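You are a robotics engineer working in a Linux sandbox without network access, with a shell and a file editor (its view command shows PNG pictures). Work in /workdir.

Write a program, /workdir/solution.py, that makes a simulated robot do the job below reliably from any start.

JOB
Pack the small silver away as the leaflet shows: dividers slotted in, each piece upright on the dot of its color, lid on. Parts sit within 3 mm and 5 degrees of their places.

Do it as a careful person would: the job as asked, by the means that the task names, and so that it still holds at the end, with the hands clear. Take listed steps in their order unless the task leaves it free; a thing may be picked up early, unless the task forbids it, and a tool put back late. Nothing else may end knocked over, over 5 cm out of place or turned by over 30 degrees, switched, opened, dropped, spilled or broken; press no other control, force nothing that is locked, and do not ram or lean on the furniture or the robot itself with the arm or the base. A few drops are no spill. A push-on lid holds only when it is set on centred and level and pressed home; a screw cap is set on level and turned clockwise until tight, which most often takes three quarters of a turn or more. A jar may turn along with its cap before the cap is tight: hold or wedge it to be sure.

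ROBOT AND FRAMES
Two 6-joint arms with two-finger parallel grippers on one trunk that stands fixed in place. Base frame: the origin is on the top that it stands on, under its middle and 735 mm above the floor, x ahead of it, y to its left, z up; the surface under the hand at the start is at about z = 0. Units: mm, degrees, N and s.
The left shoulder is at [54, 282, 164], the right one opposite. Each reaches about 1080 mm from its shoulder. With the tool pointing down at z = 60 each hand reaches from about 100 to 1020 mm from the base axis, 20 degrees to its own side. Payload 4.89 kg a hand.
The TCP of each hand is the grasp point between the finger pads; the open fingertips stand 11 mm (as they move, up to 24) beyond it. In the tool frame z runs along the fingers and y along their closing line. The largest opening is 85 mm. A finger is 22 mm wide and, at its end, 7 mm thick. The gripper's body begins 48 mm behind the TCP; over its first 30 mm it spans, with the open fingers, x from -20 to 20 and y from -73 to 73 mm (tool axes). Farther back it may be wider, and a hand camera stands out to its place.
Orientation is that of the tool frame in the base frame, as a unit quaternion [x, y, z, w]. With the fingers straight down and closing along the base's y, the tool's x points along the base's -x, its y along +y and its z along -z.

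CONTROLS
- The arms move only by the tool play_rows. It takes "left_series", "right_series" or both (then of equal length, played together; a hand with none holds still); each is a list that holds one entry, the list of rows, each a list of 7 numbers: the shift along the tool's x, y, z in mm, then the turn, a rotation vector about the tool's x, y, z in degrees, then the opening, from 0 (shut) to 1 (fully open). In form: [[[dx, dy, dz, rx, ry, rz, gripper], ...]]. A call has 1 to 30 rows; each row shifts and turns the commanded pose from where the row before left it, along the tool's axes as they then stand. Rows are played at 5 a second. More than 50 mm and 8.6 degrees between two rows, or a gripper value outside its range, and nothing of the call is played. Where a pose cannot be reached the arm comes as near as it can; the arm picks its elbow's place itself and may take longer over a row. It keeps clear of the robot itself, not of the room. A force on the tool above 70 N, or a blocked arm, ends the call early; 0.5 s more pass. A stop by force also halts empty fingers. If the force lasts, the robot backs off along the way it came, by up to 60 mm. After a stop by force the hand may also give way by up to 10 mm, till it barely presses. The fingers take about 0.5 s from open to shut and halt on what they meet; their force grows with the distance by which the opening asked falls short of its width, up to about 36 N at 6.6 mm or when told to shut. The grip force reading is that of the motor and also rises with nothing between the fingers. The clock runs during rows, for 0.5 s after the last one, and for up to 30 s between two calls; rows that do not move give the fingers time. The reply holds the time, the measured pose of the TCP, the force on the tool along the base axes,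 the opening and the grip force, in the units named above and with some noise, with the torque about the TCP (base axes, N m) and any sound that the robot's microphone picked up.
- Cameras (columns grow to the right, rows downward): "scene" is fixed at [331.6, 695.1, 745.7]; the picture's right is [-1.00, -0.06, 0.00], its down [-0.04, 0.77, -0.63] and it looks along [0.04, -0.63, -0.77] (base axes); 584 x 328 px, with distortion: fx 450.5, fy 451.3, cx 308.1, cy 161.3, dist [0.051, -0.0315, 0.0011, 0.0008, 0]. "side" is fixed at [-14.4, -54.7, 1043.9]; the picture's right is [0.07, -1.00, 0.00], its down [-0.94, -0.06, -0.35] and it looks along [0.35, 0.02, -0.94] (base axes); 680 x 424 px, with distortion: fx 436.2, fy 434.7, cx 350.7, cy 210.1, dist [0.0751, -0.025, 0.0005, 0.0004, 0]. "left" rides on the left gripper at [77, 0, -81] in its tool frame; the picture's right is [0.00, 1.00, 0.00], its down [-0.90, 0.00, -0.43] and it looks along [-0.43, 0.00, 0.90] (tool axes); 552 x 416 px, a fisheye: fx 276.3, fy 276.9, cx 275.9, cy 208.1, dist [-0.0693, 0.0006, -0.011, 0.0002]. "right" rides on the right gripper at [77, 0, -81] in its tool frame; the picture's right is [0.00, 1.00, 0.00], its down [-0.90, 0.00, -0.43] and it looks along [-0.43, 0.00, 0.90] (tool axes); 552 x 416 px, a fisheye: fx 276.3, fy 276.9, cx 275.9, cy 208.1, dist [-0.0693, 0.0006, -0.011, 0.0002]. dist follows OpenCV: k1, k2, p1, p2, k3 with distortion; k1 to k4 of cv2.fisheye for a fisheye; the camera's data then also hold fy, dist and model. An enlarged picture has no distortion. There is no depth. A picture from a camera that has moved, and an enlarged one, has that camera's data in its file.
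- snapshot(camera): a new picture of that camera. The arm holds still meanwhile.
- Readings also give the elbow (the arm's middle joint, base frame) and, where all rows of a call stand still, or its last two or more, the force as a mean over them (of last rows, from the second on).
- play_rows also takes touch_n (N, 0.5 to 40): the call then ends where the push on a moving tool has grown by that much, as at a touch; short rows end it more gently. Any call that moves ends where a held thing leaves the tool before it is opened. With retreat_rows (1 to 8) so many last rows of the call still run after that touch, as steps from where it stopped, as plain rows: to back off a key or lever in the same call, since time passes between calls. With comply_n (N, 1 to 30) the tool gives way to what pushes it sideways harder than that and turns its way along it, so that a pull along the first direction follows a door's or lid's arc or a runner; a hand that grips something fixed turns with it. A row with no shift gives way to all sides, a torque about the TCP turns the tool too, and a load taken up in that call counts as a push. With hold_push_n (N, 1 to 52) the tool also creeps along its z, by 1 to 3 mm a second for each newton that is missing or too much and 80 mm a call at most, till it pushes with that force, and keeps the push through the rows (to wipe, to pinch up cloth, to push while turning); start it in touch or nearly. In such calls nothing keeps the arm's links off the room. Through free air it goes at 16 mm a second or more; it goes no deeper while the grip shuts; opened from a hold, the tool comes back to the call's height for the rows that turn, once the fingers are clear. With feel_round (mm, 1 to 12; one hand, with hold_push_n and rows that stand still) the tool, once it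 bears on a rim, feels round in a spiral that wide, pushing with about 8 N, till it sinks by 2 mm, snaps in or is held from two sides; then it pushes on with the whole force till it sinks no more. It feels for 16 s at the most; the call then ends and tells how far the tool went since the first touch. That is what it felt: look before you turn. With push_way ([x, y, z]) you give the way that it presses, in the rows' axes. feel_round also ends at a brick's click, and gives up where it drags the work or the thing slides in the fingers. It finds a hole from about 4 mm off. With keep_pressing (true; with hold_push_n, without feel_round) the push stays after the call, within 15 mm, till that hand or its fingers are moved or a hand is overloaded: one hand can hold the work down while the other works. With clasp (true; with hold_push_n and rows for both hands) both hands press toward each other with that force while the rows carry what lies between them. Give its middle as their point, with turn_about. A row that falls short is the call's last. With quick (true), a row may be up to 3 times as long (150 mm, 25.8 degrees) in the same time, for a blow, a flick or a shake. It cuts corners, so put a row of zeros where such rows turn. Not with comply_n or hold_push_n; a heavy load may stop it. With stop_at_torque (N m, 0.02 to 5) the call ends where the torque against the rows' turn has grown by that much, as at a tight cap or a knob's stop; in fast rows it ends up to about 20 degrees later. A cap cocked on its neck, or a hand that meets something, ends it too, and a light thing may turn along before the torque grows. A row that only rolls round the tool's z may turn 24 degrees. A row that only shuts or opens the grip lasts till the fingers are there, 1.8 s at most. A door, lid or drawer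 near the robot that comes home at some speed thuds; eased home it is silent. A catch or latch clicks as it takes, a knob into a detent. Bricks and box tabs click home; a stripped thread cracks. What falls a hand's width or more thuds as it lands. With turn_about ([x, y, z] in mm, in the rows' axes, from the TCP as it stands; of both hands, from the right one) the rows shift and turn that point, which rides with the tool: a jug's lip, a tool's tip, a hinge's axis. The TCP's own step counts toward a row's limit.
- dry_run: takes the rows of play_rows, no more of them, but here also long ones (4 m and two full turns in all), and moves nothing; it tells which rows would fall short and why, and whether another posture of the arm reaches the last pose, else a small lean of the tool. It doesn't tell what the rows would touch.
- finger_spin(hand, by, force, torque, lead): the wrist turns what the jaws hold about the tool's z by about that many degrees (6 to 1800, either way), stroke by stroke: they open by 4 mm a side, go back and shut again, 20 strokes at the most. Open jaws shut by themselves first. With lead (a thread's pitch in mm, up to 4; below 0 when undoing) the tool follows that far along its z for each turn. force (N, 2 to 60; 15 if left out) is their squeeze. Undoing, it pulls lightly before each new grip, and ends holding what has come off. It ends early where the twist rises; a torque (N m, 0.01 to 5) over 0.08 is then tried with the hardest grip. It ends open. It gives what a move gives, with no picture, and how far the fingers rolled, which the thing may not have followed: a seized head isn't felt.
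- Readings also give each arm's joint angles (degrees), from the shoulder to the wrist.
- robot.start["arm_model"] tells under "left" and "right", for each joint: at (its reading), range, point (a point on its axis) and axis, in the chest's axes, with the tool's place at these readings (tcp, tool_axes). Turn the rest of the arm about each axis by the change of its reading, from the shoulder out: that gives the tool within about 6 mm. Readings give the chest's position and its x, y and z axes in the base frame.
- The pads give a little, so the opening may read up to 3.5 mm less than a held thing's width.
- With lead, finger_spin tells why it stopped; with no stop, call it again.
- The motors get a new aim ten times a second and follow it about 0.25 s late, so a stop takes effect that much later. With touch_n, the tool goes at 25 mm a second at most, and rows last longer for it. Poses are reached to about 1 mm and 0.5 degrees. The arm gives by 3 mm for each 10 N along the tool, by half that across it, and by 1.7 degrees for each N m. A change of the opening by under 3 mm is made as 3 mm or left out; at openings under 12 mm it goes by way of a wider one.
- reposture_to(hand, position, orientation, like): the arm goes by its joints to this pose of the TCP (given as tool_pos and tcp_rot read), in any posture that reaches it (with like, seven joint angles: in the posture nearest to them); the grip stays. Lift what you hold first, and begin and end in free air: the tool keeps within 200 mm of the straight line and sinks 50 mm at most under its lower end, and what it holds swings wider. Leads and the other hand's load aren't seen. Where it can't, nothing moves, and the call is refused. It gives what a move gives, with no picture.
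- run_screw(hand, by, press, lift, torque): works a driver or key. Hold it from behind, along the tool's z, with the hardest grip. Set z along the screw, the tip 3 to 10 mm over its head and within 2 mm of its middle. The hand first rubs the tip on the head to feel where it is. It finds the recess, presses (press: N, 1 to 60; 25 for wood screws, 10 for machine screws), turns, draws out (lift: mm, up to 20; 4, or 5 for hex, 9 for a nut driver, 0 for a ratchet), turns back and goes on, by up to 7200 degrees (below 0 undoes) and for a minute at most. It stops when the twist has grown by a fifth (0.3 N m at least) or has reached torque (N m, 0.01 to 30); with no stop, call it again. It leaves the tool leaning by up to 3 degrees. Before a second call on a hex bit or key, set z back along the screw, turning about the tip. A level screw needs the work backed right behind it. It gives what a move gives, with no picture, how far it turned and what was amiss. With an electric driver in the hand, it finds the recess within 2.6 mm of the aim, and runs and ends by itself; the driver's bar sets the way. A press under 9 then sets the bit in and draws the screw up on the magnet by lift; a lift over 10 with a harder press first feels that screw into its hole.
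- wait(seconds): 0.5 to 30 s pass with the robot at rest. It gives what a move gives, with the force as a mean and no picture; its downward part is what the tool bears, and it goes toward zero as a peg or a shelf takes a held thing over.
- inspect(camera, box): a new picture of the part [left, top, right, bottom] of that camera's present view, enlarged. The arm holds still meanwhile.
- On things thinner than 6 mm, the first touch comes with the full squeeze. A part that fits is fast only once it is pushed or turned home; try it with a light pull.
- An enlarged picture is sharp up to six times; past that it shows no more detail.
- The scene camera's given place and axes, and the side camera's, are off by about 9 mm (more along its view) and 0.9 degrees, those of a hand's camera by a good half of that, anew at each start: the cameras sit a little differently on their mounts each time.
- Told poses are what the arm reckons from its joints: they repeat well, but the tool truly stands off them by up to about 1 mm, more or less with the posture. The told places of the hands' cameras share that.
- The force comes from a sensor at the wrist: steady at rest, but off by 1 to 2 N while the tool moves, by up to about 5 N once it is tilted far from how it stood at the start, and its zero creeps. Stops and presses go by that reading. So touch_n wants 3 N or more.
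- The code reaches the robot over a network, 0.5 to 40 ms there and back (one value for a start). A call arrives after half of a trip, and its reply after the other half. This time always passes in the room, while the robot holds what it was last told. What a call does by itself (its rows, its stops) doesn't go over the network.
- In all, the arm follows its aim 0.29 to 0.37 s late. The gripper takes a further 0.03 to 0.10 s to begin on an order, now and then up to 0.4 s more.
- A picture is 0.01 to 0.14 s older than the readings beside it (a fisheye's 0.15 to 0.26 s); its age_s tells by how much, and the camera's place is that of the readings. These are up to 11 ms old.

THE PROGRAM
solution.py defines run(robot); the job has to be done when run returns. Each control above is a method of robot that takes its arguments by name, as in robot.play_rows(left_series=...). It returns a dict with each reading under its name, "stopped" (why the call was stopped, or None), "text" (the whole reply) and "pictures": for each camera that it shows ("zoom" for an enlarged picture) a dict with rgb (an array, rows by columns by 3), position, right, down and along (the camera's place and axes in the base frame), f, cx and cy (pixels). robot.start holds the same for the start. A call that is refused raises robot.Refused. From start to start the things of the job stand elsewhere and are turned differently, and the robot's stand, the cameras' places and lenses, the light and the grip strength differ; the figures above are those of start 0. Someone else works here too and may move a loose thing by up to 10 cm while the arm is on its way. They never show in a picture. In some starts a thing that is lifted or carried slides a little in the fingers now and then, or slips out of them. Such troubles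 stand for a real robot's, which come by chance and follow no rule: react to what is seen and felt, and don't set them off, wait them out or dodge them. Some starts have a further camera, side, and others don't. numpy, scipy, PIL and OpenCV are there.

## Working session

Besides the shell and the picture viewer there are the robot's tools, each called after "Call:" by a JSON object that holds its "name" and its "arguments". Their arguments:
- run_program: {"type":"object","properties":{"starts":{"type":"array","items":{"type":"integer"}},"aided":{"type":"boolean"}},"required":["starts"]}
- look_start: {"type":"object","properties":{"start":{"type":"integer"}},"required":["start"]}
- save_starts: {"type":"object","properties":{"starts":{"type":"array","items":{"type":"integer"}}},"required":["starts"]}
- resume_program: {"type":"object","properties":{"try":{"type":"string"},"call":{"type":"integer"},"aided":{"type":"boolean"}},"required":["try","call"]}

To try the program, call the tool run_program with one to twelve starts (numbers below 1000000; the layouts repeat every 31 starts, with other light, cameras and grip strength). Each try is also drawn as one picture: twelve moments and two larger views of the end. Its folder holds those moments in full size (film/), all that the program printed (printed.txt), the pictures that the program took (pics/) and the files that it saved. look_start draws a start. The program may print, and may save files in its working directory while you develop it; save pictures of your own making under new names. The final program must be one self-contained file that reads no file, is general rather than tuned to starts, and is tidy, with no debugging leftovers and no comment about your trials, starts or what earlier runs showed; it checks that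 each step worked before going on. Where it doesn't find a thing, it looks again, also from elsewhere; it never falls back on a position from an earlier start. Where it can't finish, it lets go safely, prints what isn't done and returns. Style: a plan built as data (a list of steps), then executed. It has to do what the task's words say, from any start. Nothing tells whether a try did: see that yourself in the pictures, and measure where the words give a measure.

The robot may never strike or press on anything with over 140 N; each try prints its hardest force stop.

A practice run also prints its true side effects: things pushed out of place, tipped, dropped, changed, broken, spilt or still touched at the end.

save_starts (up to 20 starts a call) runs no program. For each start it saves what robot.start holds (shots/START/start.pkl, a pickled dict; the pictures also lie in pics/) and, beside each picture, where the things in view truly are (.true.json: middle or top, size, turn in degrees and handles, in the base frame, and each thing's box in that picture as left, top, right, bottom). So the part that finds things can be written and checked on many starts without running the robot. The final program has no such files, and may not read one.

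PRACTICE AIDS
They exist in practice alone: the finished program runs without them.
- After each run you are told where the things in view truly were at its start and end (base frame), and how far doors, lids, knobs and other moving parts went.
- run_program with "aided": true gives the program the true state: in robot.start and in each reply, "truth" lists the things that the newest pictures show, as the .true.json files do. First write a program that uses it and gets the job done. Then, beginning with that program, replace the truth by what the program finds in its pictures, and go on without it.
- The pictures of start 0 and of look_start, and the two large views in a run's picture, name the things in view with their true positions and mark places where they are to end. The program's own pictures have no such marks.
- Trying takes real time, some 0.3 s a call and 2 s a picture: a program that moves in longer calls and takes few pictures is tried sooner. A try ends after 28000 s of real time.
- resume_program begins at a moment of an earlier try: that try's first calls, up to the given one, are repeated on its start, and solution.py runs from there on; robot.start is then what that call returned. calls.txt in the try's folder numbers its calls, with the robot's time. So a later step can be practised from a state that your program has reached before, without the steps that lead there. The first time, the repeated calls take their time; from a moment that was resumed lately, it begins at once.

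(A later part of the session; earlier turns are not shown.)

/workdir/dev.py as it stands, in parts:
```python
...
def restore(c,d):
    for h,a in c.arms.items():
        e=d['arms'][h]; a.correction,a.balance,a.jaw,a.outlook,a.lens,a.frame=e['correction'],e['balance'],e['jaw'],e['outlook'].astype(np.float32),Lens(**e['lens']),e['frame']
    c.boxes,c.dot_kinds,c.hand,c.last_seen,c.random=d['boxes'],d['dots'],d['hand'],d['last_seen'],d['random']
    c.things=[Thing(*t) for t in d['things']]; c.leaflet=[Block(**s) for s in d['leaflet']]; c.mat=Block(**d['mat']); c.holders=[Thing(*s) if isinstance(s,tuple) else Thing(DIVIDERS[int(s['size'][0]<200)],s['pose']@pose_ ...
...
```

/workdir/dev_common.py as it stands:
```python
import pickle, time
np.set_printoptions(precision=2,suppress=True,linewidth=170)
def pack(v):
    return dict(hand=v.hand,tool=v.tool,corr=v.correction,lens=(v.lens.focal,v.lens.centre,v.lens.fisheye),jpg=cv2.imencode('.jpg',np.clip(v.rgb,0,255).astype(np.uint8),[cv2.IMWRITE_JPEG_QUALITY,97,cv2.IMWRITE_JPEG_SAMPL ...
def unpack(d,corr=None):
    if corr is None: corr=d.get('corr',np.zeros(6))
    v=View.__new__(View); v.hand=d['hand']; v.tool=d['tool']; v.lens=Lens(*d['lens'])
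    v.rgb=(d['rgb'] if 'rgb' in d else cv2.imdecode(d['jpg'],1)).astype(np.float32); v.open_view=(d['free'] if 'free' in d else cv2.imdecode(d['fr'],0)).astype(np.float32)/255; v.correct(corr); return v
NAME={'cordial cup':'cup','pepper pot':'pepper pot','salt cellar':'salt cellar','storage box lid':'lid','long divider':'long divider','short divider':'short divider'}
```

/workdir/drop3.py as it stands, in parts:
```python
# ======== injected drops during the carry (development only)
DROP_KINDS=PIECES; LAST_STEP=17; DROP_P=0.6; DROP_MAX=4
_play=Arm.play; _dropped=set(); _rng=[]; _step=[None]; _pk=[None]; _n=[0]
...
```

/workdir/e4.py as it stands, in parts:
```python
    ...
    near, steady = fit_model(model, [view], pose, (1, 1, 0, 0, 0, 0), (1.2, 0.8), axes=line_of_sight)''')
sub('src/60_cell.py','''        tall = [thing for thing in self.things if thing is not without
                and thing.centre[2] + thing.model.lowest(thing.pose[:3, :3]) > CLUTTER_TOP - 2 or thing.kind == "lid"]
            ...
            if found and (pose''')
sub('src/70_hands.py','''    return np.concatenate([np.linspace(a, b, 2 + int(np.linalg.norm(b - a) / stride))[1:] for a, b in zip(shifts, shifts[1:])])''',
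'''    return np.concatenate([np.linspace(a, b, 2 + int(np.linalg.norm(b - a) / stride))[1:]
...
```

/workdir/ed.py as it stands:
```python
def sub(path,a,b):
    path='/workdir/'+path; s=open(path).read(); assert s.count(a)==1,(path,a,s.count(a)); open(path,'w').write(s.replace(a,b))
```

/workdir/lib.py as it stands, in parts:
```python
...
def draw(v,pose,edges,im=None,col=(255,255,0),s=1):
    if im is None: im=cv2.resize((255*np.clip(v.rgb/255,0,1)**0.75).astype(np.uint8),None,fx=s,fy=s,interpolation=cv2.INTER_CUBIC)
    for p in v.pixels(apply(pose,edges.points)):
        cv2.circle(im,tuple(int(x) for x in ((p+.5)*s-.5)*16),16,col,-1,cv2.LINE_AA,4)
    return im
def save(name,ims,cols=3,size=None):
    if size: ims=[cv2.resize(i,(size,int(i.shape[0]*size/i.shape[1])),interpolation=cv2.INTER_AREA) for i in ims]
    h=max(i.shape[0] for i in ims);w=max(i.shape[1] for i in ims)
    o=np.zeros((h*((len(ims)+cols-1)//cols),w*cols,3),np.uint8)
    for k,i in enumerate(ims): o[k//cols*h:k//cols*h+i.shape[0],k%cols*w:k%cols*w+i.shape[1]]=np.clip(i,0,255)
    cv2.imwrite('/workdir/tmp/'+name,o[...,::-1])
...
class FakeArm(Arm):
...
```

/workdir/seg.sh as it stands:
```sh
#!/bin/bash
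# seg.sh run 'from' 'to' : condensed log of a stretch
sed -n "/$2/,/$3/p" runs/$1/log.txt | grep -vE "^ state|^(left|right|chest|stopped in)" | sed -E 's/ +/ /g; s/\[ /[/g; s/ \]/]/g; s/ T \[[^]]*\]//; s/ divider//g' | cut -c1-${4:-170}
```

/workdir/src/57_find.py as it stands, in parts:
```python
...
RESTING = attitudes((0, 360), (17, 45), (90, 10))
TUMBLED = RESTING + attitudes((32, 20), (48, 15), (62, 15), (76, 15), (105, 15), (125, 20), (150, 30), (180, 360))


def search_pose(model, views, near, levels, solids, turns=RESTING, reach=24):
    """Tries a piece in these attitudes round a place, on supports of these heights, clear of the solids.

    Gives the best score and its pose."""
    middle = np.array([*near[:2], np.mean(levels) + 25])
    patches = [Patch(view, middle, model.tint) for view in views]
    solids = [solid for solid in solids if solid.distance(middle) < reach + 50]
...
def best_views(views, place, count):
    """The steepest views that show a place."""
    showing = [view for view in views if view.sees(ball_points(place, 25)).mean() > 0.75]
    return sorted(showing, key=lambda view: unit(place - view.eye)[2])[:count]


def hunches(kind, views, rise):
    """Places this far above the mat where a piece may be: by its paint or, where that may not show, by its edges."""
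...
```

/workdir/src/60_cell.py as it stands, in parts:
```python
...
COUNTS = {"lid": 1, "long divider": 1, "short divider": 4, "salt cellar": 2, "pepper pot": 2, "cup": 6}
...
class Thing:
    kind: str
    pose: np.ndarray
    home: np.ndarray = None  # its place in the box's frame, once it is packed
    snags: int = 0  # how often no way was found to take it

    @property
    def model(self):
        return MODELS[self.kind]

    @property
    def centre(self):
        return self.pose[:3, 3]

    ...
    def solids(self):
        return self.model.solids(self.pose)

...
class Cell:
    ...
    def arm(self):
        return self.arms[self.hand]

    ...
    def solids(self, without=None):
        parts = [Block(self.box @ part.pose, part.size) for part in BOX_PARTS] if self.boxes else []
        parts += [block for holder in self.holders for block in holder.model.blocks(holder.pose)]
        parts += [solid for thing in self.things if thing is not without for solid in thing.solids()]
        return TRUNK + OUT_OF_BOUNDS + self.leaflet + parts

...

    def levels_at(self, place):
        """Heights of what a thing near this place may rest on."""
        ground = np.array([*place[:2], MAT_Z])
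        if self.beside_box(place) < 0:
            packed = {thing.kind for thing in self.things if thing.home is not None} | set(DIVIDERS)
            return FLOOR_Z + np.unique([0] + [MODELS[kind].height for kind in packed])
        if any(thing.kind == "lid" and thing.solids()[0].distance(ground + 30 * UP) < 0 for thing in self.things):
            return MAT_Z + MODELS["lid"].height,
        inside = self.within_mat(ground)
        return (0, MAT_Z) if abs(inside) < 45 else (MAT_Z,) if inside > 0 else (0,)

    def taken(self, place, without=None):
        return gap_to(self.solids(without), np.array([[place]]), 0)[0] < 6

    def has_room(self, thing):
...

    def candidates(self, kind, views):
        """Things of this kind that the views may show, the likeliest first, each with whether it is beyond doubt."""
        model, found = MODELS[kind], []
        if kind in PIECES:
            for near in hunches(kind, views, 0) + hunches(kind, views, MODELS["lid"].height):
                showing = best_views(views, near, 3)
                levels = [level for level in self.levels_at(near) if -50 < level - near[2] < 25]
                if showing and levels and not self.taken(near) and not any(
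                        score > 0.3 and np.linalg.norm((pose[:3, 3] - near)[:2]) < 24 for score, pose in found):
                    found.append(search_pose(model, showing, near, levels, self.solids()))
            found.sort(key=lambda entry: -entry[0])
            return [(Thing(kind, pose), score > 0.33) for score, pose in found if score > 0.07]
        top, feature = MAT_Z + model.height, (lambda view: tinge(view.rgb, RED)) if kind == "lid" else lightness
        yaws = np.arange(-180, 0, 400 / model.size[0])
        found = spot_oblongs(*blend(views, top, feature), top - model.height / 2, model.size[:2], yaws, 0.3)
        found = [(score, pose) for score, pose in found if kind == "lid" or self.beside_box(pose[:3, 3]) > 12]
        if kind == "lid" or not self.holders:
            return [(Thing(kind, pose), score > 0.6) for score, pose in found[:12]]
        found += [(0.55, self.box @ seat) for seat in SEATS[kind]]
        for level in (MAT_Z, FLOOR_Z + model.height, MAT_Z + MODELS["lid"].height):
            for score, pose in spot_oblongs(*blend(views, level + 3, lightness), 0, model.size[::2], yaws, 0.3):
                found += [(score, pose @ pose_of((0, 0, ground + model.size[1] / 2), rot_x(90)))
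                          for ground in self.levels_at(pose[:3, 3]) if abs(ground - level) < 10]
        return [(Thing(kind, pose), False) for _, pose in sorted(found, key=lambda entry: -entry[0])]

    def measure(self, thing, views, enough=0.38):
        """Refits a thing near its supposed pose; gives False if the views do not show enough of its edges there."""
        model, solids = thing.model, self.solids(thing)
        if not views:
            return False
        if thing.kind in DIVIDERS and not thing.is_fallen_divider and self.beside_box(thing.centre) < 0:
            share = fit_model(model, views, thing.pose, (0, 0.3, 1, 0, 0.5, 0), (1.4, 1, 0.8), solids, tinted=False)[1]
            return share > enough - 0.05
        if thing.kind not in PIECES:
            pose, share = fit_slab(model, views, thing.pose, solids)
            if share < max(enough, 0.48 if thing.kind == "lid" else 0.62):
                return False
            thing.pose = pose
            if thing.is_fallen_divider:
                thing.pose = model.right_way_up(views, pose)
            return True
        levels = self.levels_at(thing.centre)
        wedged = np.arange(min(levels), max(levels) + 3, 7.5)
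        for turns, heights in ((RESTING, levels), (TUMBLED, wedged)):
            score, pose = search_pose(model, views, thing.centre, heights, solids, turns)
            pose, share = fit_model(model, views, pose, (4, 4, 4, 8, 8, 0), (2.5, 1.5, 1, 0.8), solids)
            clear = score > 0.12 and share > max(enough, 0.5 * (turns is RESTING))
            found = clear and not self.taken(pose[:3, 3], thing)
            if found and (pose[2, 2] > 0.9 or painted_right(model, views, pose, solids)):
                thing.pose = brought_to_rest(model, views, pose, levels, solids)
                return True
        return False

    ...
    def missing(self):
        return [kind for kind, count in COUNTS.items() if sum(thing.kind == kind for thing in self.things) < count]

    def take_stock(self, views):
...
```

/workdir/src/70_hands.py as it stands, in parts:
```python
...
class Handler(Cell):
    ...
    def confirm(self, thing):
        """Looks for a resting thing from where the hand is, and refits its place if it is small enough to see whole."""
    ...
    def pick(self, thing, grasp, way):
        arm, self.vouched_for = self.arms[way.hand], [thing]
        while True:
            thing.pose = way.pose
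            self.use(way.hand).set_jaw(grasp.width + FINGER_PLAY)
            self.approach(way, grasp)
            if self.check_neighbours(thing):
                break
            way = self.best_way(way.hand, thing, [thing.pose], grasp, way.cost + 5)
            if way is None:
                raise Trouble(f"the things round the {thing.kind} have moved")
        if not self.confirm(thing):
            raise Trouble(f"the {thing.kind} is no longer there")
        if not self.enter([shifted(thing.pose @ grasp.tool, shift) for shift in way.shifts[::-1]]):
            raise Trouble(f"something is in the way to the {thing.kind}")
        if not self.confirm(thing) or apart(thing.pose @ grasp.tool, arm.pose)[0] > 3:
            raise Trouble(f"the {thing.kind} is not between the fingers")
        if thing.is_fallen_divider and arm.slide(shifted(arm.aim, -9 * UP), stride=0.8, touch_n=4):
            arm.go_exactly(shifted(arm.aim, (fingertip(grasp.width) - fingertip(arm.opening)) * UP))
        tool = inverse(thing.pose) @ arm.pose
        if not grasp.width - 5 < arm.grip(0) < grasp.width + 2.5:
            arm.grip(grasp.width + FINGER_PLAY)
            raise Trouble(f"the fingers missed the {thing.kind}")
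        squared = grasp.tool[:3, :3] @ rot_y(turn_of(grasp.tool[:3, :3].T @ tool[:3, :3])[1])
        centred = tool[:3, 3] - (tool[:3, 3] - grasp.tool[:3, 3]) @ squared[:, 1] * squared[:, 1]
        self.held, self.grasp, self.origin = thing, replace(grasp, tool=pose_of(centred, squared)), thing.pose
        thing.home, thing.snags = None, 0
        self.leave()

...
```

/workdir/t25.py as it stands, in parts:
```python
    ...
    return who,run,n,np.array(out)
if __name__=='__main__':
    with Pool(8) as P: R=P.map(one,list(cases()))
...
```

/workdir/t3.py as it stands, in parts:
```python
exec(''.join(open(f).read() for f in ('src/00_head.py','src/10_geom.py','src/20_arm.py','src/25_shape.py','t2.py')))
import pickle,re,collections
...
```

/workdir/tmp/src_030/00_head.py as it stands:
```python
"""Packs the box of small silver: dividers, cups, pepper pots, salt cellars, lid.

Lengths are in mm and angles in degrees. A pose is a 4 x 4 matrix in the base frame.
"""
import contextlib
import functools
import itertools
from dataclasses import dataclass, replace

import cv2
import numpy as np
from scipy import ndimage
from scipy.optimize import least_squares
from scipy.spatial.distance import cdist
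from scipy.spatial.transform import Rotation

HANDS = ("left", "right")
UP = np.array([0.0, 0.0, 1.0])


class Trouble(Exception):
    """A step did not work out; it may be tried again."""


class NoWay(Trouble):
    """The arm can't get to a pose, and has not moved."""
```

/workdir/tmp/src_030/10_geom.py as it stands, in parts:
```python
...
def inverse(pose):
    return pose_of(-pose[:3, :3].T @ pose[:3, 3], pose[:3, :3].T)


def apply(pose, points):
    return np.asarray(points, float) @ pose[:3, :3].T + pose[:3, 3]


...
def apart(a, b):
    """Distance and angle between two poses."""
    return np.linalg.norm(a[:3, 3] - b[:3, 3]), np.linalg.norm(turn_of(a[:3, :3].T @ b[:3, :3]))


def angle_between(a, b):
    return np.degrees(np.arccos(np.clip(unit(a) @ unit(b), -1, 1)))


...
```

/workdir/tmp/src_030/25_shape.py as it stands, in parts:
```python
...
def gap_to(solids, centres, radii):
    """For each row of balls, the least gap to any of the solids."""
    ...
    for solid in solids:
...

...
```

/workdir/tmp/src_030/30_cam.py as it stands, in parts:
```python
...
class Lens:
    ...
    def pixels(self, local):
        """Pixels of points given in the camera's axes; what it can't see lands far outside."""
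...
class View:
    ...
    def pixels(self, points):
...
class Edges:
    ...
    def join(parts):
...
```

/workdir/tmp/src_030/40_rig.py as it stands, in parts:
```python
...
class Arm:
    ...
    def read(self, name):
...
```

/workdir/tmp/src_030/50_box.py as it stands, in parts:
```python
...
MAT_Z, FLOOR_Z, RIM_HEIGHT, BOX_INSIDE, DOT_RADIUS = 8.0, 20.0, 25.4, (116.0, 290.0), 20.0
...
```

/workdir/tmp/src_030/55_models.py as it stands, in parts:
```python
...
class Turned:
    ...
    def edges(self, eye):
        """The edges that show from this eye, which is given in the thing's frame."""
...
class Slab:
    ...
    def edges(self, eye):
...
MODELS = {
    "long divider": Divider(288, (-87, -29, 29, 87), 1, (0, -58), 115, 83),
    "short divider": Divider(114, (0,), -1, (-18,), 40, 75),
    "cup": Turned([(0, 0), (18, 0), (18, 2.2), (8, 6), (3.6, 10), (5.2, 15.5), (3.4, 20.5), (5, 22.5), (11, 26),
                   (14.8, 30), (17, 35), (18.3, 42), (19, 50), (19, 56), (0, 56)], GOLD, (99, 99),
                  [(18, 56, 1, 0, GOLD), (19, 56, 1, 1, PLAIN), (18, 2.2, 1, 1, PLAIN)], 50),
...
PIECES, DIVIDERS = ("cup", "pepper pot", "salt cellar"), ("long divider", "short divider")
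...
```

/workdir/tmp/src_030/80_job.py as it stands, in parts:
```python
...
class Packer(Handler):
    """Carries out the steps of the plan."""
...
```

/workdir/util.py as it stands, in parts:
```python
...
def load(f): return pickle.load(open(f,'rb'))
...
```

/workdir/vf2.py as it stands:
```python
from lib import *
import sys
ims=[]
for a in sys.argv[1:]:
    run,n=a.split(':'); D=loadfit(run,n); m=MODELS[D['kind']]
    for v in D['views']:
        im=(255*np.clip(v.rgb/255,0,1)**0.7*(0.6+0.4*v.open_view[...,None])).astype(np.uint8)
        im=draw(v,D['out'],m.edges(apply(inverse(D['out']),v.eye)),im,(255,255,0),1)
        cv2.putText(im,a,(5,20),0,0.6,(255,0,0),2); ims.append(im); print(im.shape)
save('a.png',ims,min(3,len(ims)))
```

```bash
cd /workdir && ./seg.sh 031_start135 "== pack cup 5" "== take" 200 | head -70; ./seg.sh 031_start134 "== pack cup 3" "== take" 200 | head -40
```

```text
== pack cup 5 of 6 c963 779s
 fit108 c969 measure cup sh=0.78 at=[435.3 -324.2 36.] mv=0.7/0.3 t=0.3 y=0.0 err=[-0.7 0.8 0.] tt=0
 fit109 c969 brought_to_rest cup sh=0.82 at=[435.3 -324.2 36.] mv=0.0/0.0 t=0.0 y=151.1 err=[-0.7 0.8 0.] tt=0
 next_move c969 0.4s cup [435.28 -324.17 36.] tilt 0 -> left cost 1.7/0.0 slant 0 legs 2 goals 1 [204.17 105.47 47.95]
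 fit110 c973 confirm cup sh=0.92 at=[435.5 -324.4 36.] mv=0.3/0.0 t=0.0 y=76.1 err=[-0.5 0.6 0.] tt=0
 fit111 c983 confirm cup sh=0.87 at=[435.8 -324.2 36.] mv=0.3/0.0 t=0.0 y=76.1 err=[-0.2 0.8 0.] tt=0
 pick c985 12.0s opening 36.3 F [0.1 1. 0.1]
!! pack cup 5 of 6: INJECTED drop at [345. -93. 202.] lid True box False
 fit112 c996 slab lid sh=0.88 at=[402.7 47.3 40.] mv=0.2/0.1 t=0.0 y=-89.8 err=[-1.3 0.3 0.] tt=0
 fit_box c1005 0.5s [-0.02 0.07 0.] -0.02 sh=0.79
 find_box c1005 6.5s [234.19 47.48 19.95] 0.02
 stock6 c1014 3 ['cup']
 candidates c1014 5.6s cup [366. -140. 36.]0! [208. 88. 69.]90? [202. 110. 69.]90? [206. -4. 108.04]17? [206. -6. 108.04]17? [258. 88. 69.]90? [270. -76. 69.]90? [200. -70. 69.]90?
 fit113 c1020 measure cup sh=0.76 at=[368.8 -138.6 35.8] mv=1.0/0.3 t=0.3 y=0.0 err=[-1.2 1.4 -0.2] tt=0
 fit114 c1020 brought_to_rest cup sh=0.77 at=[368.8 -138.7 36.] mv=0.0/0.0 t=0.0 y=126.3 err=[-1.2 1.3 0.] tt=0
 next_move c1020 0.3s cup [368.76 -138.67 36.] tilt 0 -> left cost 1.7/0.1 slant 0 legs 2 goals 1 [204.17 105.47 47.95]
 fit115 c1024 confirm cup sh=0.97 at=[368.9 -138.9 36.] mv=0.2/0.0 t=0.0 y=111.3 err=[-1.1 1.1 0.] tt=0
 fit116 c1034 confirm cup sh=0.83 at=[368.9 -138.8 36.] mv=0.1/0.0 t=0.0 y=111.3 err=[-1.1 1.2 0.] tt=0
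 pick c1036 11.5s opening 37.3 F [0.2 0.9 -0.2]
 fit117 c1040 held cup sh=0.84 at=[204.9 104.4 130.8] mv=1.6/0.8 t=0.9 y=119.7 err=[-0.1 -0.6 0.8] tt=0
 call 1050 {'touch_n': 5} pos [204.4, 106.3, 77.4] F [0.3, 0.9, 1.1] touch []
 lower c1050 9.1s short 0.6 goal [204.17 105.47 47.95] 120.02
 fit118 c1059 measure cup sh=0.69 at=[204. 105.8 47.5] mv=0.6/0.4 t=0.4 y=0.0 err=[-1. 0.8 -0.5] tt=0
 fit119 c1059 brought_to_rest cup sh=0.71 at=[204. 105.7 48.] mv=0.2/0.0 t=0.0 y=169.1 err=[-1. 0.7 0.] tt=0
== pack cup 6 of 6 c1059 861s
 fit120 c1065 measure cup sh=0.65 at=[318.9 -77.9 28.4] mv=1.5/3.1 t=87.0 y=-90.4 err=[-1.1 1.1 1.4] tt=87
 fit121 c1065 brought_to_rest cup sh=0.36 at=[319.2 -77.2 26.6] mv=0.8/0.3 t=89.0 y=-90.6 err=[-0.8 1.8 -0.4] tt=87
 next_move c1065 3.9s cup [319.19 -77.18 26.61] tilt 89 -> left cost 12.1/10.5 slant 90 legs 4 goals 15 [242. -224. 27.]
 fit122 c1069 confirm cup sh=0.57 at=[320.3 -77.2 26.6] mv=1.1/0.2 t=89.0 y=-0.5 err=[0.3 1.8 -0.4] tt=87
 fit123 c1079 confirm cup sh=0.59 at=[315. -78.1 26.6] mv=5.4/2.8 t=89.0 y=-3.3 err=[-5. 0.9 -0.4] tt=87
!! pack cup 6 of 6: the cup is not between the fingers
 fit124 c1087 slab lid sh=0.72 at=[403. 46.9 40.] mv=0.4/0.1 t=0.0 y=-89.8 err=[-1. -0.1 0.] tt=0
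 fit_box c1096 0.5s [0.18 0.16 0.] -0.02 sh=0.85
 find_box c1096 5.9s [234.19 47.48 19.95] 0.02
 fit125 c1102 measure cup sh=0.57 at=[319.3 -77.7 27.8] mv=1.8/3.0 t=87.1 y=-90.4 err=[-0.7 1.3 0.8] tt=87
 fit126 c1102 brought_to_rest cup sh=0.36 at=[319.3 -77.3 26.6] mv=0.4/0.5 t=89.0 y=-90.3 err=[-0.7 1.7 -0.4] tt=87
 next_move c1102 2.2s cup [319.31 -77.31 26.61] tilt 89 -> left cost 11.4/9.8 slant 90 legs 4 goals 15 [242. -224. 27.]
 fit127 c1106 confirm cup sh=0.56 at=[320.6 -77.1 26.6] mv=1.3/0.3 t=89.0 y=-0.4 err=[0.6 1.9 -0.4] tt=87
 fit128 c1116 confirm cup sh=0.62 at=[315. -78. 26.6] mv=5.7/2.8 t=89.0 y=-3.3 err=[-5. 1. -0.4] tt=87
!! pack cup 6 of 6: the cup is not between the fingers
 fit129 c1124 slab lid sh=0.69 at=[402.9 47.6 40.] mv=0.6/0.0 t=0.0 y=-89.7 err=[-1.1 0.6 0.] tt=0
 fit_box c1133 0.6s [0.32 0.25 0.] -0.01 sh=0.86
 find_box c1133 5.8s [234.19 47.48 19.95] 0.02
 fit130 c1139 measure cup sh=0.64 at=[319.2 -77.8 27.7] mv=1.9/3.1 t=87.0 y=-90.4 err=[-0.8 1.2 0.7] tt=87
 fit131 c1139 brought_to_rest cup sh=0.41 at=[319.3 -77.3 26.6] mv=0.5/0.1 t=89.0 y=-90.9 err=[-0.7 1.7 -0.4] tt=87
 next_move c1139 2.1s cup [319.27 -77.34 26.61] tilt 89 -> left cost 11.9/10.3 slant 90 legs 4 goals 15 [242. -224. 27.]
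 fit132 c1143 confirm cup sh=0.58 at=[320.2 -77.2 26.6] mv=1.0/0.0 t=89.0 y=-0.6 err=[0.2 1.8 -0.4] tt=87
 fit133 c1153 confirm cup sh=0.52 at=[315.3 -78.1 26.6] mv=5.0/3.1 t=89.0 y=-3.7 err=[-4.7 0.9 -0.4] tt=87
!! pack cup 6 of 6: the cup is not between the fingers
 fit134 c1161 slab lid sh=0.82 at=[402.8 47.1 40.] mv=0.4/0.1 t=0.0 y=-89.8 err=[-1.2 0.1 0.] tt=0
 fit_box c1170 0.5s [0.12 0.03 0.] -0.05 sh=0.77
 find_box c1170 5.8s [234.19 47.48 19.95] 0.02
 fit135 c1176 measure cup sh=0.65 at=[318.9 -77.8 27.3] mv=0.6/3.1 t=87.0 y=-90.5 err=[-1.1 1.2 0.3] tt=87
 fit136 c1176 brought_to_rest cup sh=0.43 at=[318.8 -77.4 26.6] mv=0.4/0.3 t=89.0 y=-90.6 err=[-1.2 1.6 -0.4] tt=87
 next_move c1176 2.0s cup [318.79 -77.37 26.61] tilt 89 -> left cost 12.0/10.5 slant 90 legs 2 goals 15 [242. -224. 27.]
 fit137 c1180 confirm cup sh=0.55 at=[320.6 -77.2 26.6] mv=1.8/0.2 t=89.0 y=-0.6 err=[0.6 1.8 -0.4] tt=87
 fit138 c1190 confirm cup sh=0.56 at=[315.2 -78.1 26.6] mv=5.5/2.6 t=89.0 y=-3.2 err=[-4.8 0.9 -0.4] tt=87
!! pack cup 6 of 6: the cup is not between the fingers
 fit139 c1198 slab lid sh=0.82 at=[402.7 47.5 40.] mv=0.3/0.0 t=0.0 y=-89.8 err=[-1.3 0.5 0.] tt=0
 fit_box c1207 0.7s [0.1 -0.2 0.] -0.04 sh=0.77
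 find_box c1207 6.8s [234.19 47.48 19.95] 0.02
 fit140 c1213 measure cup sh=0.61 at=[318.8 -77.9 27.8] mv=2.0/3.2 t=86.9 y=-90.4 err=[-1.2 1.1 0.8] tt=87
 fit141 c1213 brought_to_rest cup sh=0.40 at=[318.8 -77.5 26.6] mv=0.5/0.1 t=89.0 y=-90.7 err=[-1.2 1.5 -0.4] tt=87
 next_move c1213 3.7s cup [318.81 -77.46 26.61] tilt 89 -> left cost 12.4/10.9 slant 90 legs 2 goals 15 [242. -224. 27.]
 fit142 c1217 confirm cup sh=0.55 at=[320.4 -77.6 26.6] mv=1.6/0.1 t=89.0 y=-0.6 err=[0.4 1.4 -0.4] tt=87
 fit143 c1227 confirm cup sh=0.59 at=[315.4 -77.9 26.6] mv=5.1/3.0 t=89.0 y=-3.6 err=[-4.6 1.1 -0.4] tt=87
!! pack cup 6 of 6: the cup is not between the fingers
 fit144 c1235 slab lid sh=0.82 at=[402.7 47.3 40.] mv=0.2/0.1 t=0.0 y=-89.7 err=[-1.3 0.3 0.] tt=0
 fit_box c1244 0.5s [0.2 0.15 0.] -0.03 sh=0.82
 find_box c1244 5.9s [234.19 47.48 19.95] 0.02
== pack cup 3 of 6 c663 515s
 fit71 c669 measure cup sh=0.81 at=[369.4 -147.6 35.6] mv=0.8/0.2 t=0.2 y=0.0 err=[0.4 0.4 -0.4] tt=0
 fit72 c669 brought_to_rest cup sh=0.76 at=[369.4 -147.6 36.] mv=0.0/0.0 t=0.0 y=133.6 err=[0.4 0.4 0.] tt=0
 next_move c669 0.7s cup [369.36 -147.63 36.] tilt 0 -> left cost 2.4/1.2 slant 30 legs 2 goals 1 [205.47 47.1 47.7]
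 fit73 c673 confirm cup sh=0.98 at=[369.2 -147.7 36.] mv=0.1/0.8 t=0.0 y=102.8 err=[0.2 0.3 0.] tt=0
 fit74 c683 confirm cup sh=1.00 at=[369.1 -147.8 36.] mv=0.2/0.5 t=0.0 y=102.3 err=[0.1 0.2 0.] tt=0
 pick c685 10.0s opening 37.6 F [1. 0.4 -1.4]
!! pack cup 3 of 6: INJECTED drop at [258. -17. 150.] lid False box True
 fit75 c696 slab lid sh=0.86 at=[403.6 46.9 40.] mv=0.1/0.0 t=0.0 y=-90.0 err=[0.6 -0.1 0.] tt=0
 fit_box c709 0.5s [0.34 0.18 -0.58] 0.01 sh=0.86
 find_box c709 12.7s [235.56 47.31 20.28] 0.02
 stock4 c718 3 ['cup']
 candidates c718 4.6s cup [196. 44. 39.]90? [194. -12. 95.]90? [208. -314. 19.]90? [194. -12. 95.]90? [202. 98. 39.]90? [248. 84. 69.]90? [288. -4. 69.]90?
 fit76 c724 measure cup sh=0.17 at=[208.9 39.6 38.] mv=1.4/4.0 t=93.8 y=-0.6 err=[3.9 50.6 -10.] tt=0
 fit77 c724 measure cup sh=0.20 at=[202.1 57.4 44.7] mv=1.1/5.3 t=100.4 y=179.4 err=[-2.9 68.4 -3.3] tt=0
 fit78 c730 measure cup sh=0.13 at=[200.6 51.5 39.7] mv=1.7/2.0 t=88.1 y=-0.4 err=[-4.4 62.5 -8.3] tt=0
 fit79 c730 measure cup sh=0.12 at=[201.5 57.8 43.9] mv=1.8/7.0 t=98.1 y=179.4 err=[-3.5 68.8 -4.1] tt=0
 fit80 c736 measure cup sh=0.22 at=[203.1 -31.9 35.3] mv=4.3/8.9 t=81.9 y=11.8 err=[-1.9 -20.9 -12.7] tt=0
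 fit81 c736 measure cup sh=0.20 at=[196.9 2.1 80.9] mv=1.2/6.5 t=130.4 y=120.2 err=[-8.1 13.1 32.9] tt=0
 fit82 c742 measure cup sh=0.20 at=[203.6 -34.3 30.4] mv=8.7/0.8 t=89.3 y=-0.1 err=[-1.4 -23.3 -17.6] tt=0
 fit83 c742 measure cup sh=0.25 at=[188. -11.9 80.4] mv=1.2/3.4 t=124.6 y=180.0 err=[-17. -0.9 32.4] tt=0
 fit84 c748 measure cup sh=0.17 at=[195.5 9.9 37.4] mv=1.7/10.3 t=95.9 y=165.8 err=[-9.5 20.9 -10.6] tt=0
 fit85 c748 measure cup sh=0.29 at=[192.8 -22. 80.6] mv=1.4/1.0 t=126.0 y=-140.0 err=[-12.2 -11. 32.6] tt=0
 fit86 c754 measure cup sh=0.14 at=[196.7 10.8 37.2] mv=2.1/1.1 t=89.1 y=-10.2 err=[-8.3 21.8 -10.8] tt=0
 fit87 c754 measure cup sh=0.23 at=[195.8 -26.5 81.1] mv=0.7/2.5 t=126.9 y=-120.0 err=[-9.2 -15.5 33.1] tt=0
 fit88 c760 measure cup sh=0.20 at=[214.7 104.7 42.4] mv=4.5/4.3 t=93.0 y=91.5 err=[9.7 115.7 -5.6] tt=0
 fit89 c760 measure cup sh=0.31 at=[216.2 107.1 49.] mv=3.5/3.2 t=107.7 y=90.1 err=[11.2 118.1 1.] tt=0
 fit90 c766 measure cup sh=0.17 at=[196.7 106.8 38.5] mv=1.6/5.9 t=93.3 y=87.5 err=[-8.3 117.8 -9.5] tt=0
 fit91 c766 measure cup sh=0.20 at=[219.8 108.5 42.2] mv=3.8/0.9 t=104.6 y=90.0 err=[14.8 119.5 -5.8] tt=0
 stock5 c812 14 ['cup']
 candidates c812 9.5s cup [196. -76. 69.]90? [204. 90. 69.]90? [190. -12. 95.]90? [196. 130. 69.]90? [144. 146. 19.]90?
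 fit92 c818 measure cup sh=0.23 at=[200.8 -82. 38.5] mv=2.2/2.6 t=87.6 y=-0.5 err=[-4.2 -71. -9.5] tt=0
 fit93 c818 measure cup sh=0.23 at=[200.8 -82. 38.5] mv=2.2/2.6 t=87.6 y=-0.5 err=[-4.2 -71. -9.5] tt=0
 fit94 c824 measure cup sh=0.24 at=[196.1 -64.9 38.8] mv=0.9/4.3 t=85.9 y=-90.6 err=[-8.9 -53.9 -9.2] tt=0
 fit95 c824 measure cup sh=0.21 at=[215.7 -69.4 51.7] mv=1.8/6.9 t=119.9 y=-100.4 err=[10.7 -58.4 3.7] tt=0
 fit96 c830 measure cup sh=0.27 at=[213.2 102.4 36.7] mv=2.4/0.4 t=90.1 y=-89.8 err=[8.2 113.4 -11.3] tt=0
 fit97 c830 measure cup sh=0.19 at=[212.5 103.7 34.7] mv=4.5/2.9 t=87.5 y=89.2 err=[7.5 114.7 -13.3] tt=0
 fit98 c836 measure cup sh=0.18 at=[215.8 102.3 37.] mv=2.0/0.4 t=90.0 y=-90.2 err=[10.8 113.3 -11.] tt=0
 fit99 c836 measure cup sh=0.18 at=[214.5 102.4 37.] mv=2.1/1.9 t=89.8 y=90.9 err=[9.5 113.4 -11.] tt=0
 fit100 c842 measure cup sh=0.20 at=[181.6 -12.5 67.6] mv=1.5/2.5 t=87.7 y=0.4 err=[-23.4 -1.5 19.6] tt=0
```

```bash
cd /workdir && cat > t30.py <<'E'
from lib import *
import sys,time
def stock(run,n):
    D=pickle.load(open(f'runs/{run}/stock{n}.pkl','rb')); c=Packer.__new__(Packer); c.arms={h:FakeArm(h) for h in HANDS}; c.ruled_out=[]; c.held=None
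    restore(c,D['state']); return c,[unpack(v) for v in D['views']]
if __name__=='__main__':
  ims=[]
  for run,n,true in (('031_start133',4,(318,-84,69)),('031_start134',4,(312,-60,69)),('031_start133',5,(318,-84,69))):
    c,views=stock(run,n); true=np.array(true,float); m=MODELS['cup']
    print(run,[ (h.round(),) for r in (0,64) for h in hunches('cup',views,r) if np.linalg.norm((h-true)[:2])<45], len(hunches('cup',views,0)),len(hunches('cup',views,64)))
    sh=best_views(views,true,3)
    for turns,levels in ((RESTING,(8,50,72)),(RESTING,np.arange(8,73,8)),(TUMBLED,np.arange(8,73,8))):
        t=time.time(); s,p=search_pose(m,sh,true,levels,c.solids(),turns); print('  ',round(s,2),p[:3,3],angle_between(p[:3,2],UP),round(time.time()-t,1))
    for v in sh:
        im=draw(v,p,m.edges(apply(inverse(p),v.eye)),s=3); u=(v.pixels(true)*3).astype(int); im=np.pad(im,((250,250),(250,250),(0,0))); ims.append(im[u[1]+50:u[1]+450,u[0]+50:u[0]+450])
  save('a.png',ims,3)
E
python3 t30.py
```

```text
031_start133 [(array([330., -70.,  30.]),), (array([302., -92.,  30.]),), (array([322., -92.,  94.]),), (array([316., -88.,  94.]),), (array([290., -58.,  94.]),)] 69 70
   0.15 [314.   -74.    82.04] 17.00000000037482 0.4
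   0.4 [316.   -84.    72.04] 17.00000000037482 0.8
   0.4 [316.   -84.    72.04] 17.00000000037482 3.2
031_start134 [(array([322., -70.,  30.]),), (array([302., -52.,  30.]),), (array([298., -94.,  30.]),), (array([336., -50.,  94.]),), (array([316., -46.,  94.]),), (array([276., -68.,  94.]),)] 43 44
   0.08 [310. -60.  69.] 89.99999999999999 0.5
   0.14 [306. -60.  75.] 89.99999999999999 1.5
   0.33 [306.   -60.    72.11] 48.000000000103185 5.4
031_start133 [(array([332., -80.,  30.]),), (array([310., -80.,  30.]),), (array([320., -86.,  94.]),), (array([314., -88.,  94.]),)] 75 82
   0.15 [326. -84.  78.] 0.00011459665254114654 0.8
   0.47 [318.   -84.    64.04] 17.00000000037482 1.8
   0.47 [318.   -84.    64.04] 17.00000000037482 5.7
```

View /workdir/tmp/a.png

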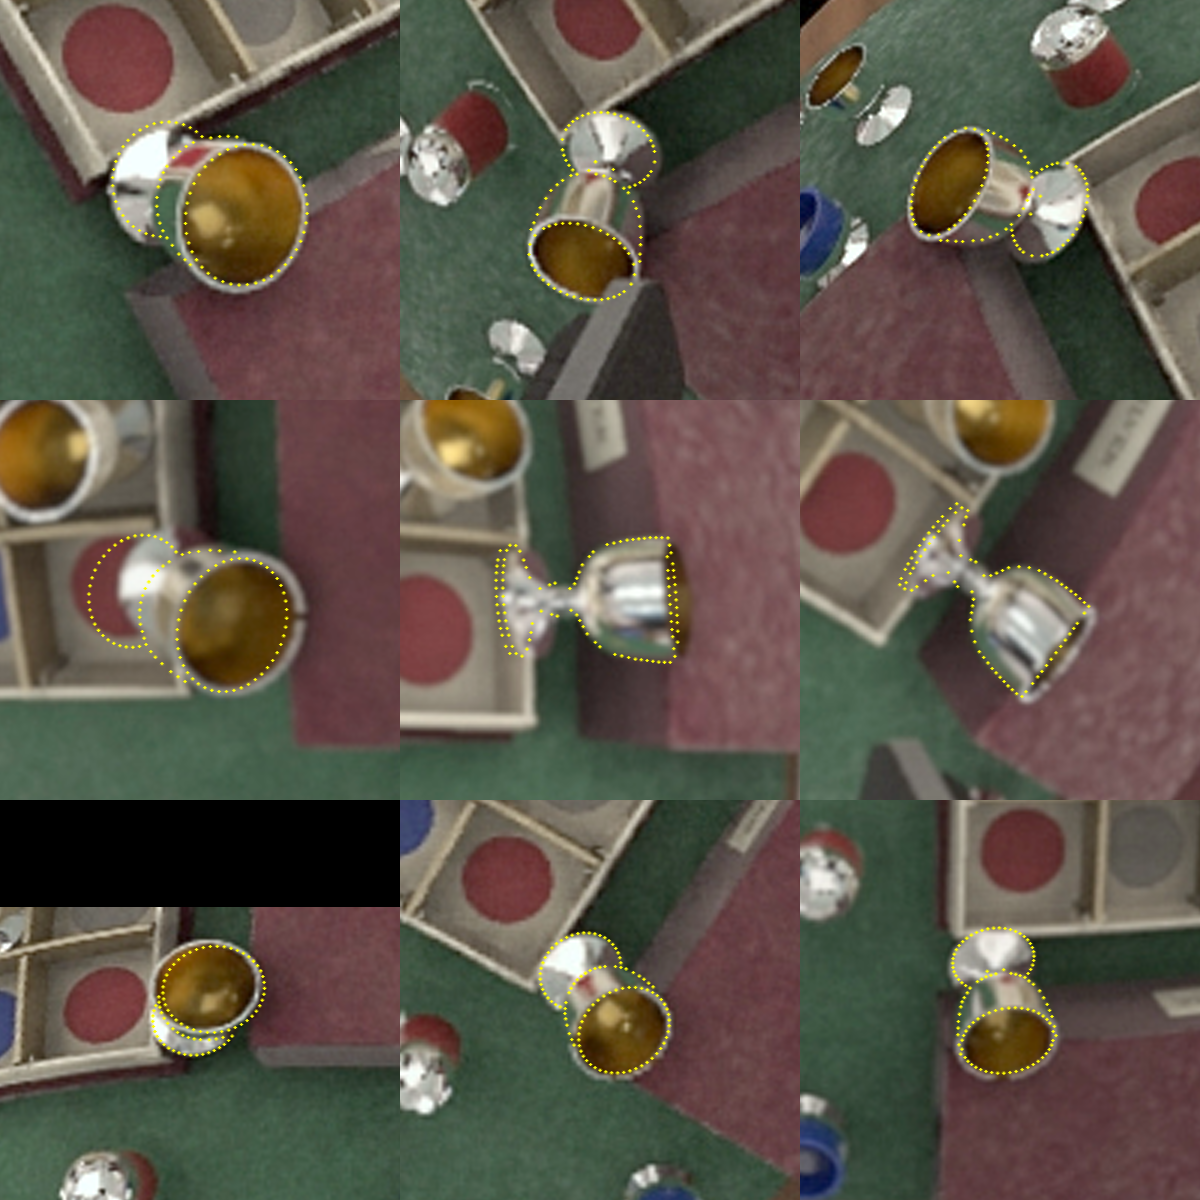

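```bash
cd /workdir && python3 vf2.py 031_start135:120 031_start135:121 031_start135:122 031_start135:123 && python3 -c "
import cv2; im=cv2.imread('tmp/a.png'); cv2.imwrite('tmp/a.png',cv2.resize(im,None,fx=0.75,fy=0.75,interpolation=cv2.INTER_AREA))"
```

```text
(552, 552, 3)
(552, 552, 3)
(552, 552, 3)
(552, 552, 3)
(552, 552, 3)
(552, 552, 3)
```

View /workdir/tmp/a.png

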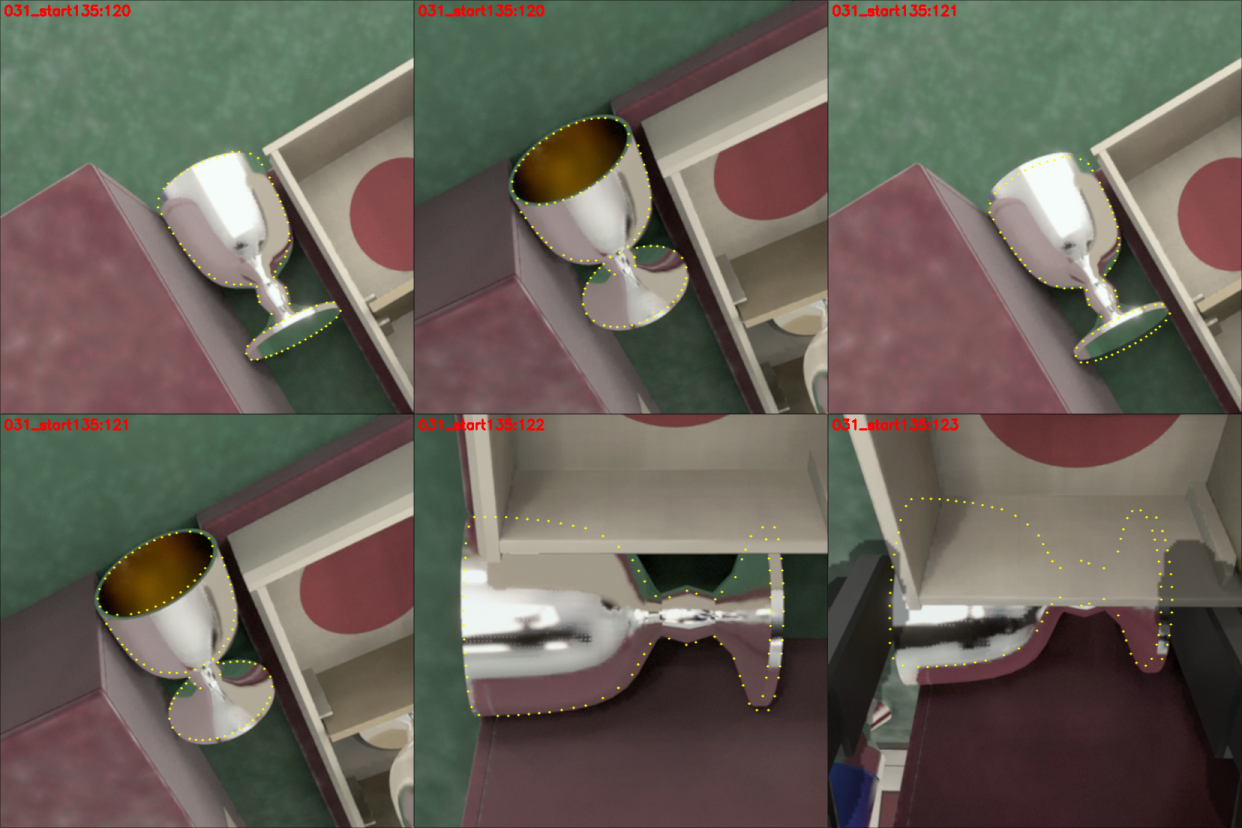

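```bash
cd /workdir && python3 - <<'E'
from ed import sub
s=open('src/60_cell.py').read()
a=s.index('    def levels_at('); b=s.index('    def taken(')
s=s[:a]+'''    def levels_at(self, place):
        """Heights of what a thing near this place may rest or lean on."""
        ground = np.array([*place[:2], MAT_Z])
        beside_box, within_mat = self.beside_box(place), self.within_mat(ground)
        beside_lid = gap_to([thing.solids()[0] for thing in self.things if thing.kind == "lid"],
                            np.array([[ground + 30 * UP]]), 0)[0]
        packed = {thing.kind for thing in self.things if thing.home is not None} | set(DIVIDERS)
        free = min(beside_box, beside_lid) > 0
        supports = [(0, free and within_mat < 45), (MAT_Z, free and within_mat > -45), (FLOOR_Z, beside_box <= 0),
                    (MAT_Z + MODELS["lid"].height, beside_lid < 24),
                    *[(FLOOR_Z + MODELS[kind].height, beside_box < 24) for kind in packed]]
        return np.unique([level for level, there in supports if there])

'''+s[b:]
a=s.index('    def candidates('); b=s.index('        top, feature = MAT_Z + model.height')
s=s[:a]+'''    def piece_candidates(self, kind, views):
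        """Tries the usual attitudes wherever a piece may be and, failing that, any attitude where it was last seen."""
        def search(near, turns):
            showing, levels = best_views(views, near, 3), self.levels_at(near)
            levels = [level for level in (levels if turns is RESTING else spread(levels)) if -60 < level - near[2] < 25]
            known = any(score > 0.3 and np.linalg.norm((pose[:3, 3] - near)[:2]) < 24 for score, pose, _ in found)
            if showing and levels and not known and not self.taken(near):
                score, pose = search_pose(MODELS[kind], showing, near, levels, self.solids(), turns)
                found.append((score, pose, score > CLEAR_SCORE and turns is RESTING))

        found, places = [], hunches(kind, views, 0) + hunches(kind, views, MODELS["lid"].height)
        for place in places:
            search(place, RESTING)
        for place in sorted(places, key=self.way_from_loss):
            if sum(score > CLEAR_SCORE for score, *_ in found) < self.missing()[kind] and self.way_from_loss(place) < 190:
                search(place, TUMBLED)
        found.sort(key=lambda entry: -entry[0])
        return [(Thing(kind, pose), sure) for score, pose, sure in found if score > 0.07]

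    def way_from_loss(self, place):
        return np.inf if self.last_seen is None else np.linalg.norm((place - self.last_seen)[:2])

    def candidates(self, kind, views):
        """Things of this kind that the views may show, the likeliest first, each with whether it is beyond doubt."""
        if kind in PIECES:
            return self.piece_candidates(kind, views)
        model = MODELS[kind]
'''+s[b:]
open('src/60_cell.py','w').write(s)
sub('src/60_cell.py','''        wedged = np.arange(min(levels), max(levels) + 3, 7.5)
        for turns, heights in ((RESTING, levels), (TUMBLED, wedged)):
''','''        for turns, heights in ((RESTING, levels), (TUMBLED, spread(levels))):
''')
sub('src/60_cell.py','''        return [kind for kind, count in COUNTS.items() if sum(thing.kind == kind for thing in self.things) < count]
''','''        return Counter(COUNTS) - Counter(thing.kind for thing in self.things)
''')
sub('src/00_head.py','from dataclasses','from collections import Counter\nfrom dataclasses')
sub('src/57_find.py','''(150, 30), (180, 360))

''','''(150, 30), (180, 360))
CLEAR_SCORE = 0.33


def spread(levels):
    """These heights and the ones between them, at which a thing may be wedged."""
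    return np.linspace(min(levels), max(levels), 1 + round(np.ptp(levels) / 7.5))

''')
sub('src/70_hands.py','''        if not self.confirm(thing) or apart(thing.pose @ grasp.tool, arm.pose)[0] > 3:
            raise Trouble(f"the {thing.kind} is not between the fingers")
''','''        if thing.snags < 2 and not (self.confirm(thing) and apart(thing.pose @ grasp.tool, arm.pose)[0] < 3):
            thing.snags += 1
            raise Trouble(f"the {thing.kind} is not between the fingers")
''')
sub('src/60_cell.py','# how often no way was found to take it','# how often it could not be taken')
E
python3 unused.py; grep -n "levels_at" src/*.py; cat > t31.py <<'E'
from t30 import *
for a in sys.argv[1:]:
    run,n=a.split(':'); c,views=stock(run,n)
    for kind in c.missing():
        t=time.time(); r=c.candidates(kind,views); print(a,kind,c.last_seen,round(time.time()-t),'s',' '.join(f'{t.centre.round()}{t.tilt:.0f}{"!" if u else "?"}' for t,u in r[:7]))
E
python3 t31.py 031_start133:4 031_start134:4 031_start133:5 031_start134:5 031_start133:3 031_start133:2
```

```text
unused defs ['run']
unused attrs set()
2451 lines; >120: 1 >130: 0 max 122
['# Its frame lies in the middle of its floor, with y along its length.', "# A thing's frame lies at its middle, with z up when it stands as it should.", "home: np.ndarray = None  # its place in the box's frame, once it is packed", 'snags: int = 0  # how often it could not be taken']
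src/60_cell.py:253:    def levels_at(self, place):
src/60_cell.py:279:            showing, levels = best_views(views, near, 3), self.levels_at(near)
src/60_cell.py:313:                          for ground in self.levels_at(pose[:3, 3]) if abs(ground - level) < 10]
src/60_cell.py:332:        levels = self.levels_at(thing.centre)
031_start133:4 cup [281.27 -35.15 133.8 ] 22 s [316. -86.  68.]17? [266. -18.  55.]90? [ 146. -260.   19.]90? [264. 162.  69.]90? [208. -80.  39.]90? [268. -60.  55.]90? [212. 110.  69.]90?
031_start134:4 cup [258.46 -16.27 149.69] 19 s [306. -60.  70.]48? [186. -12.  87.]90? [274. -12.  86.]150? [278. -10.  86.]150? [196.  44.  39.]90? [248. -26.  84.]125? [ 200. -320.   19.]90?
031_start133:5 cup [281.27 -35.15 133.8 ] 16 s [316. -84.  70.]17? [264.  -2.  62.]105? [198.  66.  69.]90? [326. -84.  78.]0? [326. -84.  78.]0? [200. -80.  69.]90? [196. 162.  69.]90?
031_start134:5 cup [258.46 -16.27 149.69] 25 s [310. -60.  70.]32? [254. -14.  94.]150? [198. -14.  86.]150? [254. -12.  94.]150? [198.  -8.  86.]150? [212.  44.  62.]105? [196. -76.  69.]90?
031_start133:3 cup [205.17 -11.67 130.3 ] 5 s [130.  16.  28.]0! [206. 154.  69.]90? [258. 148.  69.]90? [258. 146.  69.]90? [188. 234.  27.]90? [252. -70.  69.]90? [186. 234.  27.]90?
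031_start133:2 cup [ 96.95 112.61  28.  ] 6 s [100.  46.  28.]0! [194. -18.  69.]90? [180. -54.  69.]90? [260. -10.  69.]90? [212.  -8.  69.]90? [198. -72.  69.]90? [ 388. -196.   40.]17?
```

```bash
cd /workdir && python3 - <<'E'
from ed import sub
sub('src/60_cell.py','''        for place in sorted(places, key=self.way_from_loss):
            if sum(score > CLEAR_SCORE for score, *_ in found) < self.missing()[kind] and self.way_from_loss(place) < 190:
                search(place, TUMBLED)
''','''        for place in sorted(places, key=self.way_from_loss):
            clear = sum(score > CLEAR_SCORE for score, _, _ in found)
            if clear < self.missing()[kind] and self.way_from_loss(place) < 190:
                search(place, TUMBLED)
''')
E
python3 unused.py | head -3; sed -i 's/^DROP_KINDS=PIECES; LAST_STEP=17; DROP_P=0.6; DROP_MAX=4/DROP_KINDS=PIECES; LAST_STEP=17; DROP_P=0.55; DROP_MAX=6; ATTEMPTS=7/' drop3.py; ./mk.sh drop3.py
```

```text
unused defs ['run']
unused attrs set()
2452 lines; >120: 0 >130: 0 max 120
```

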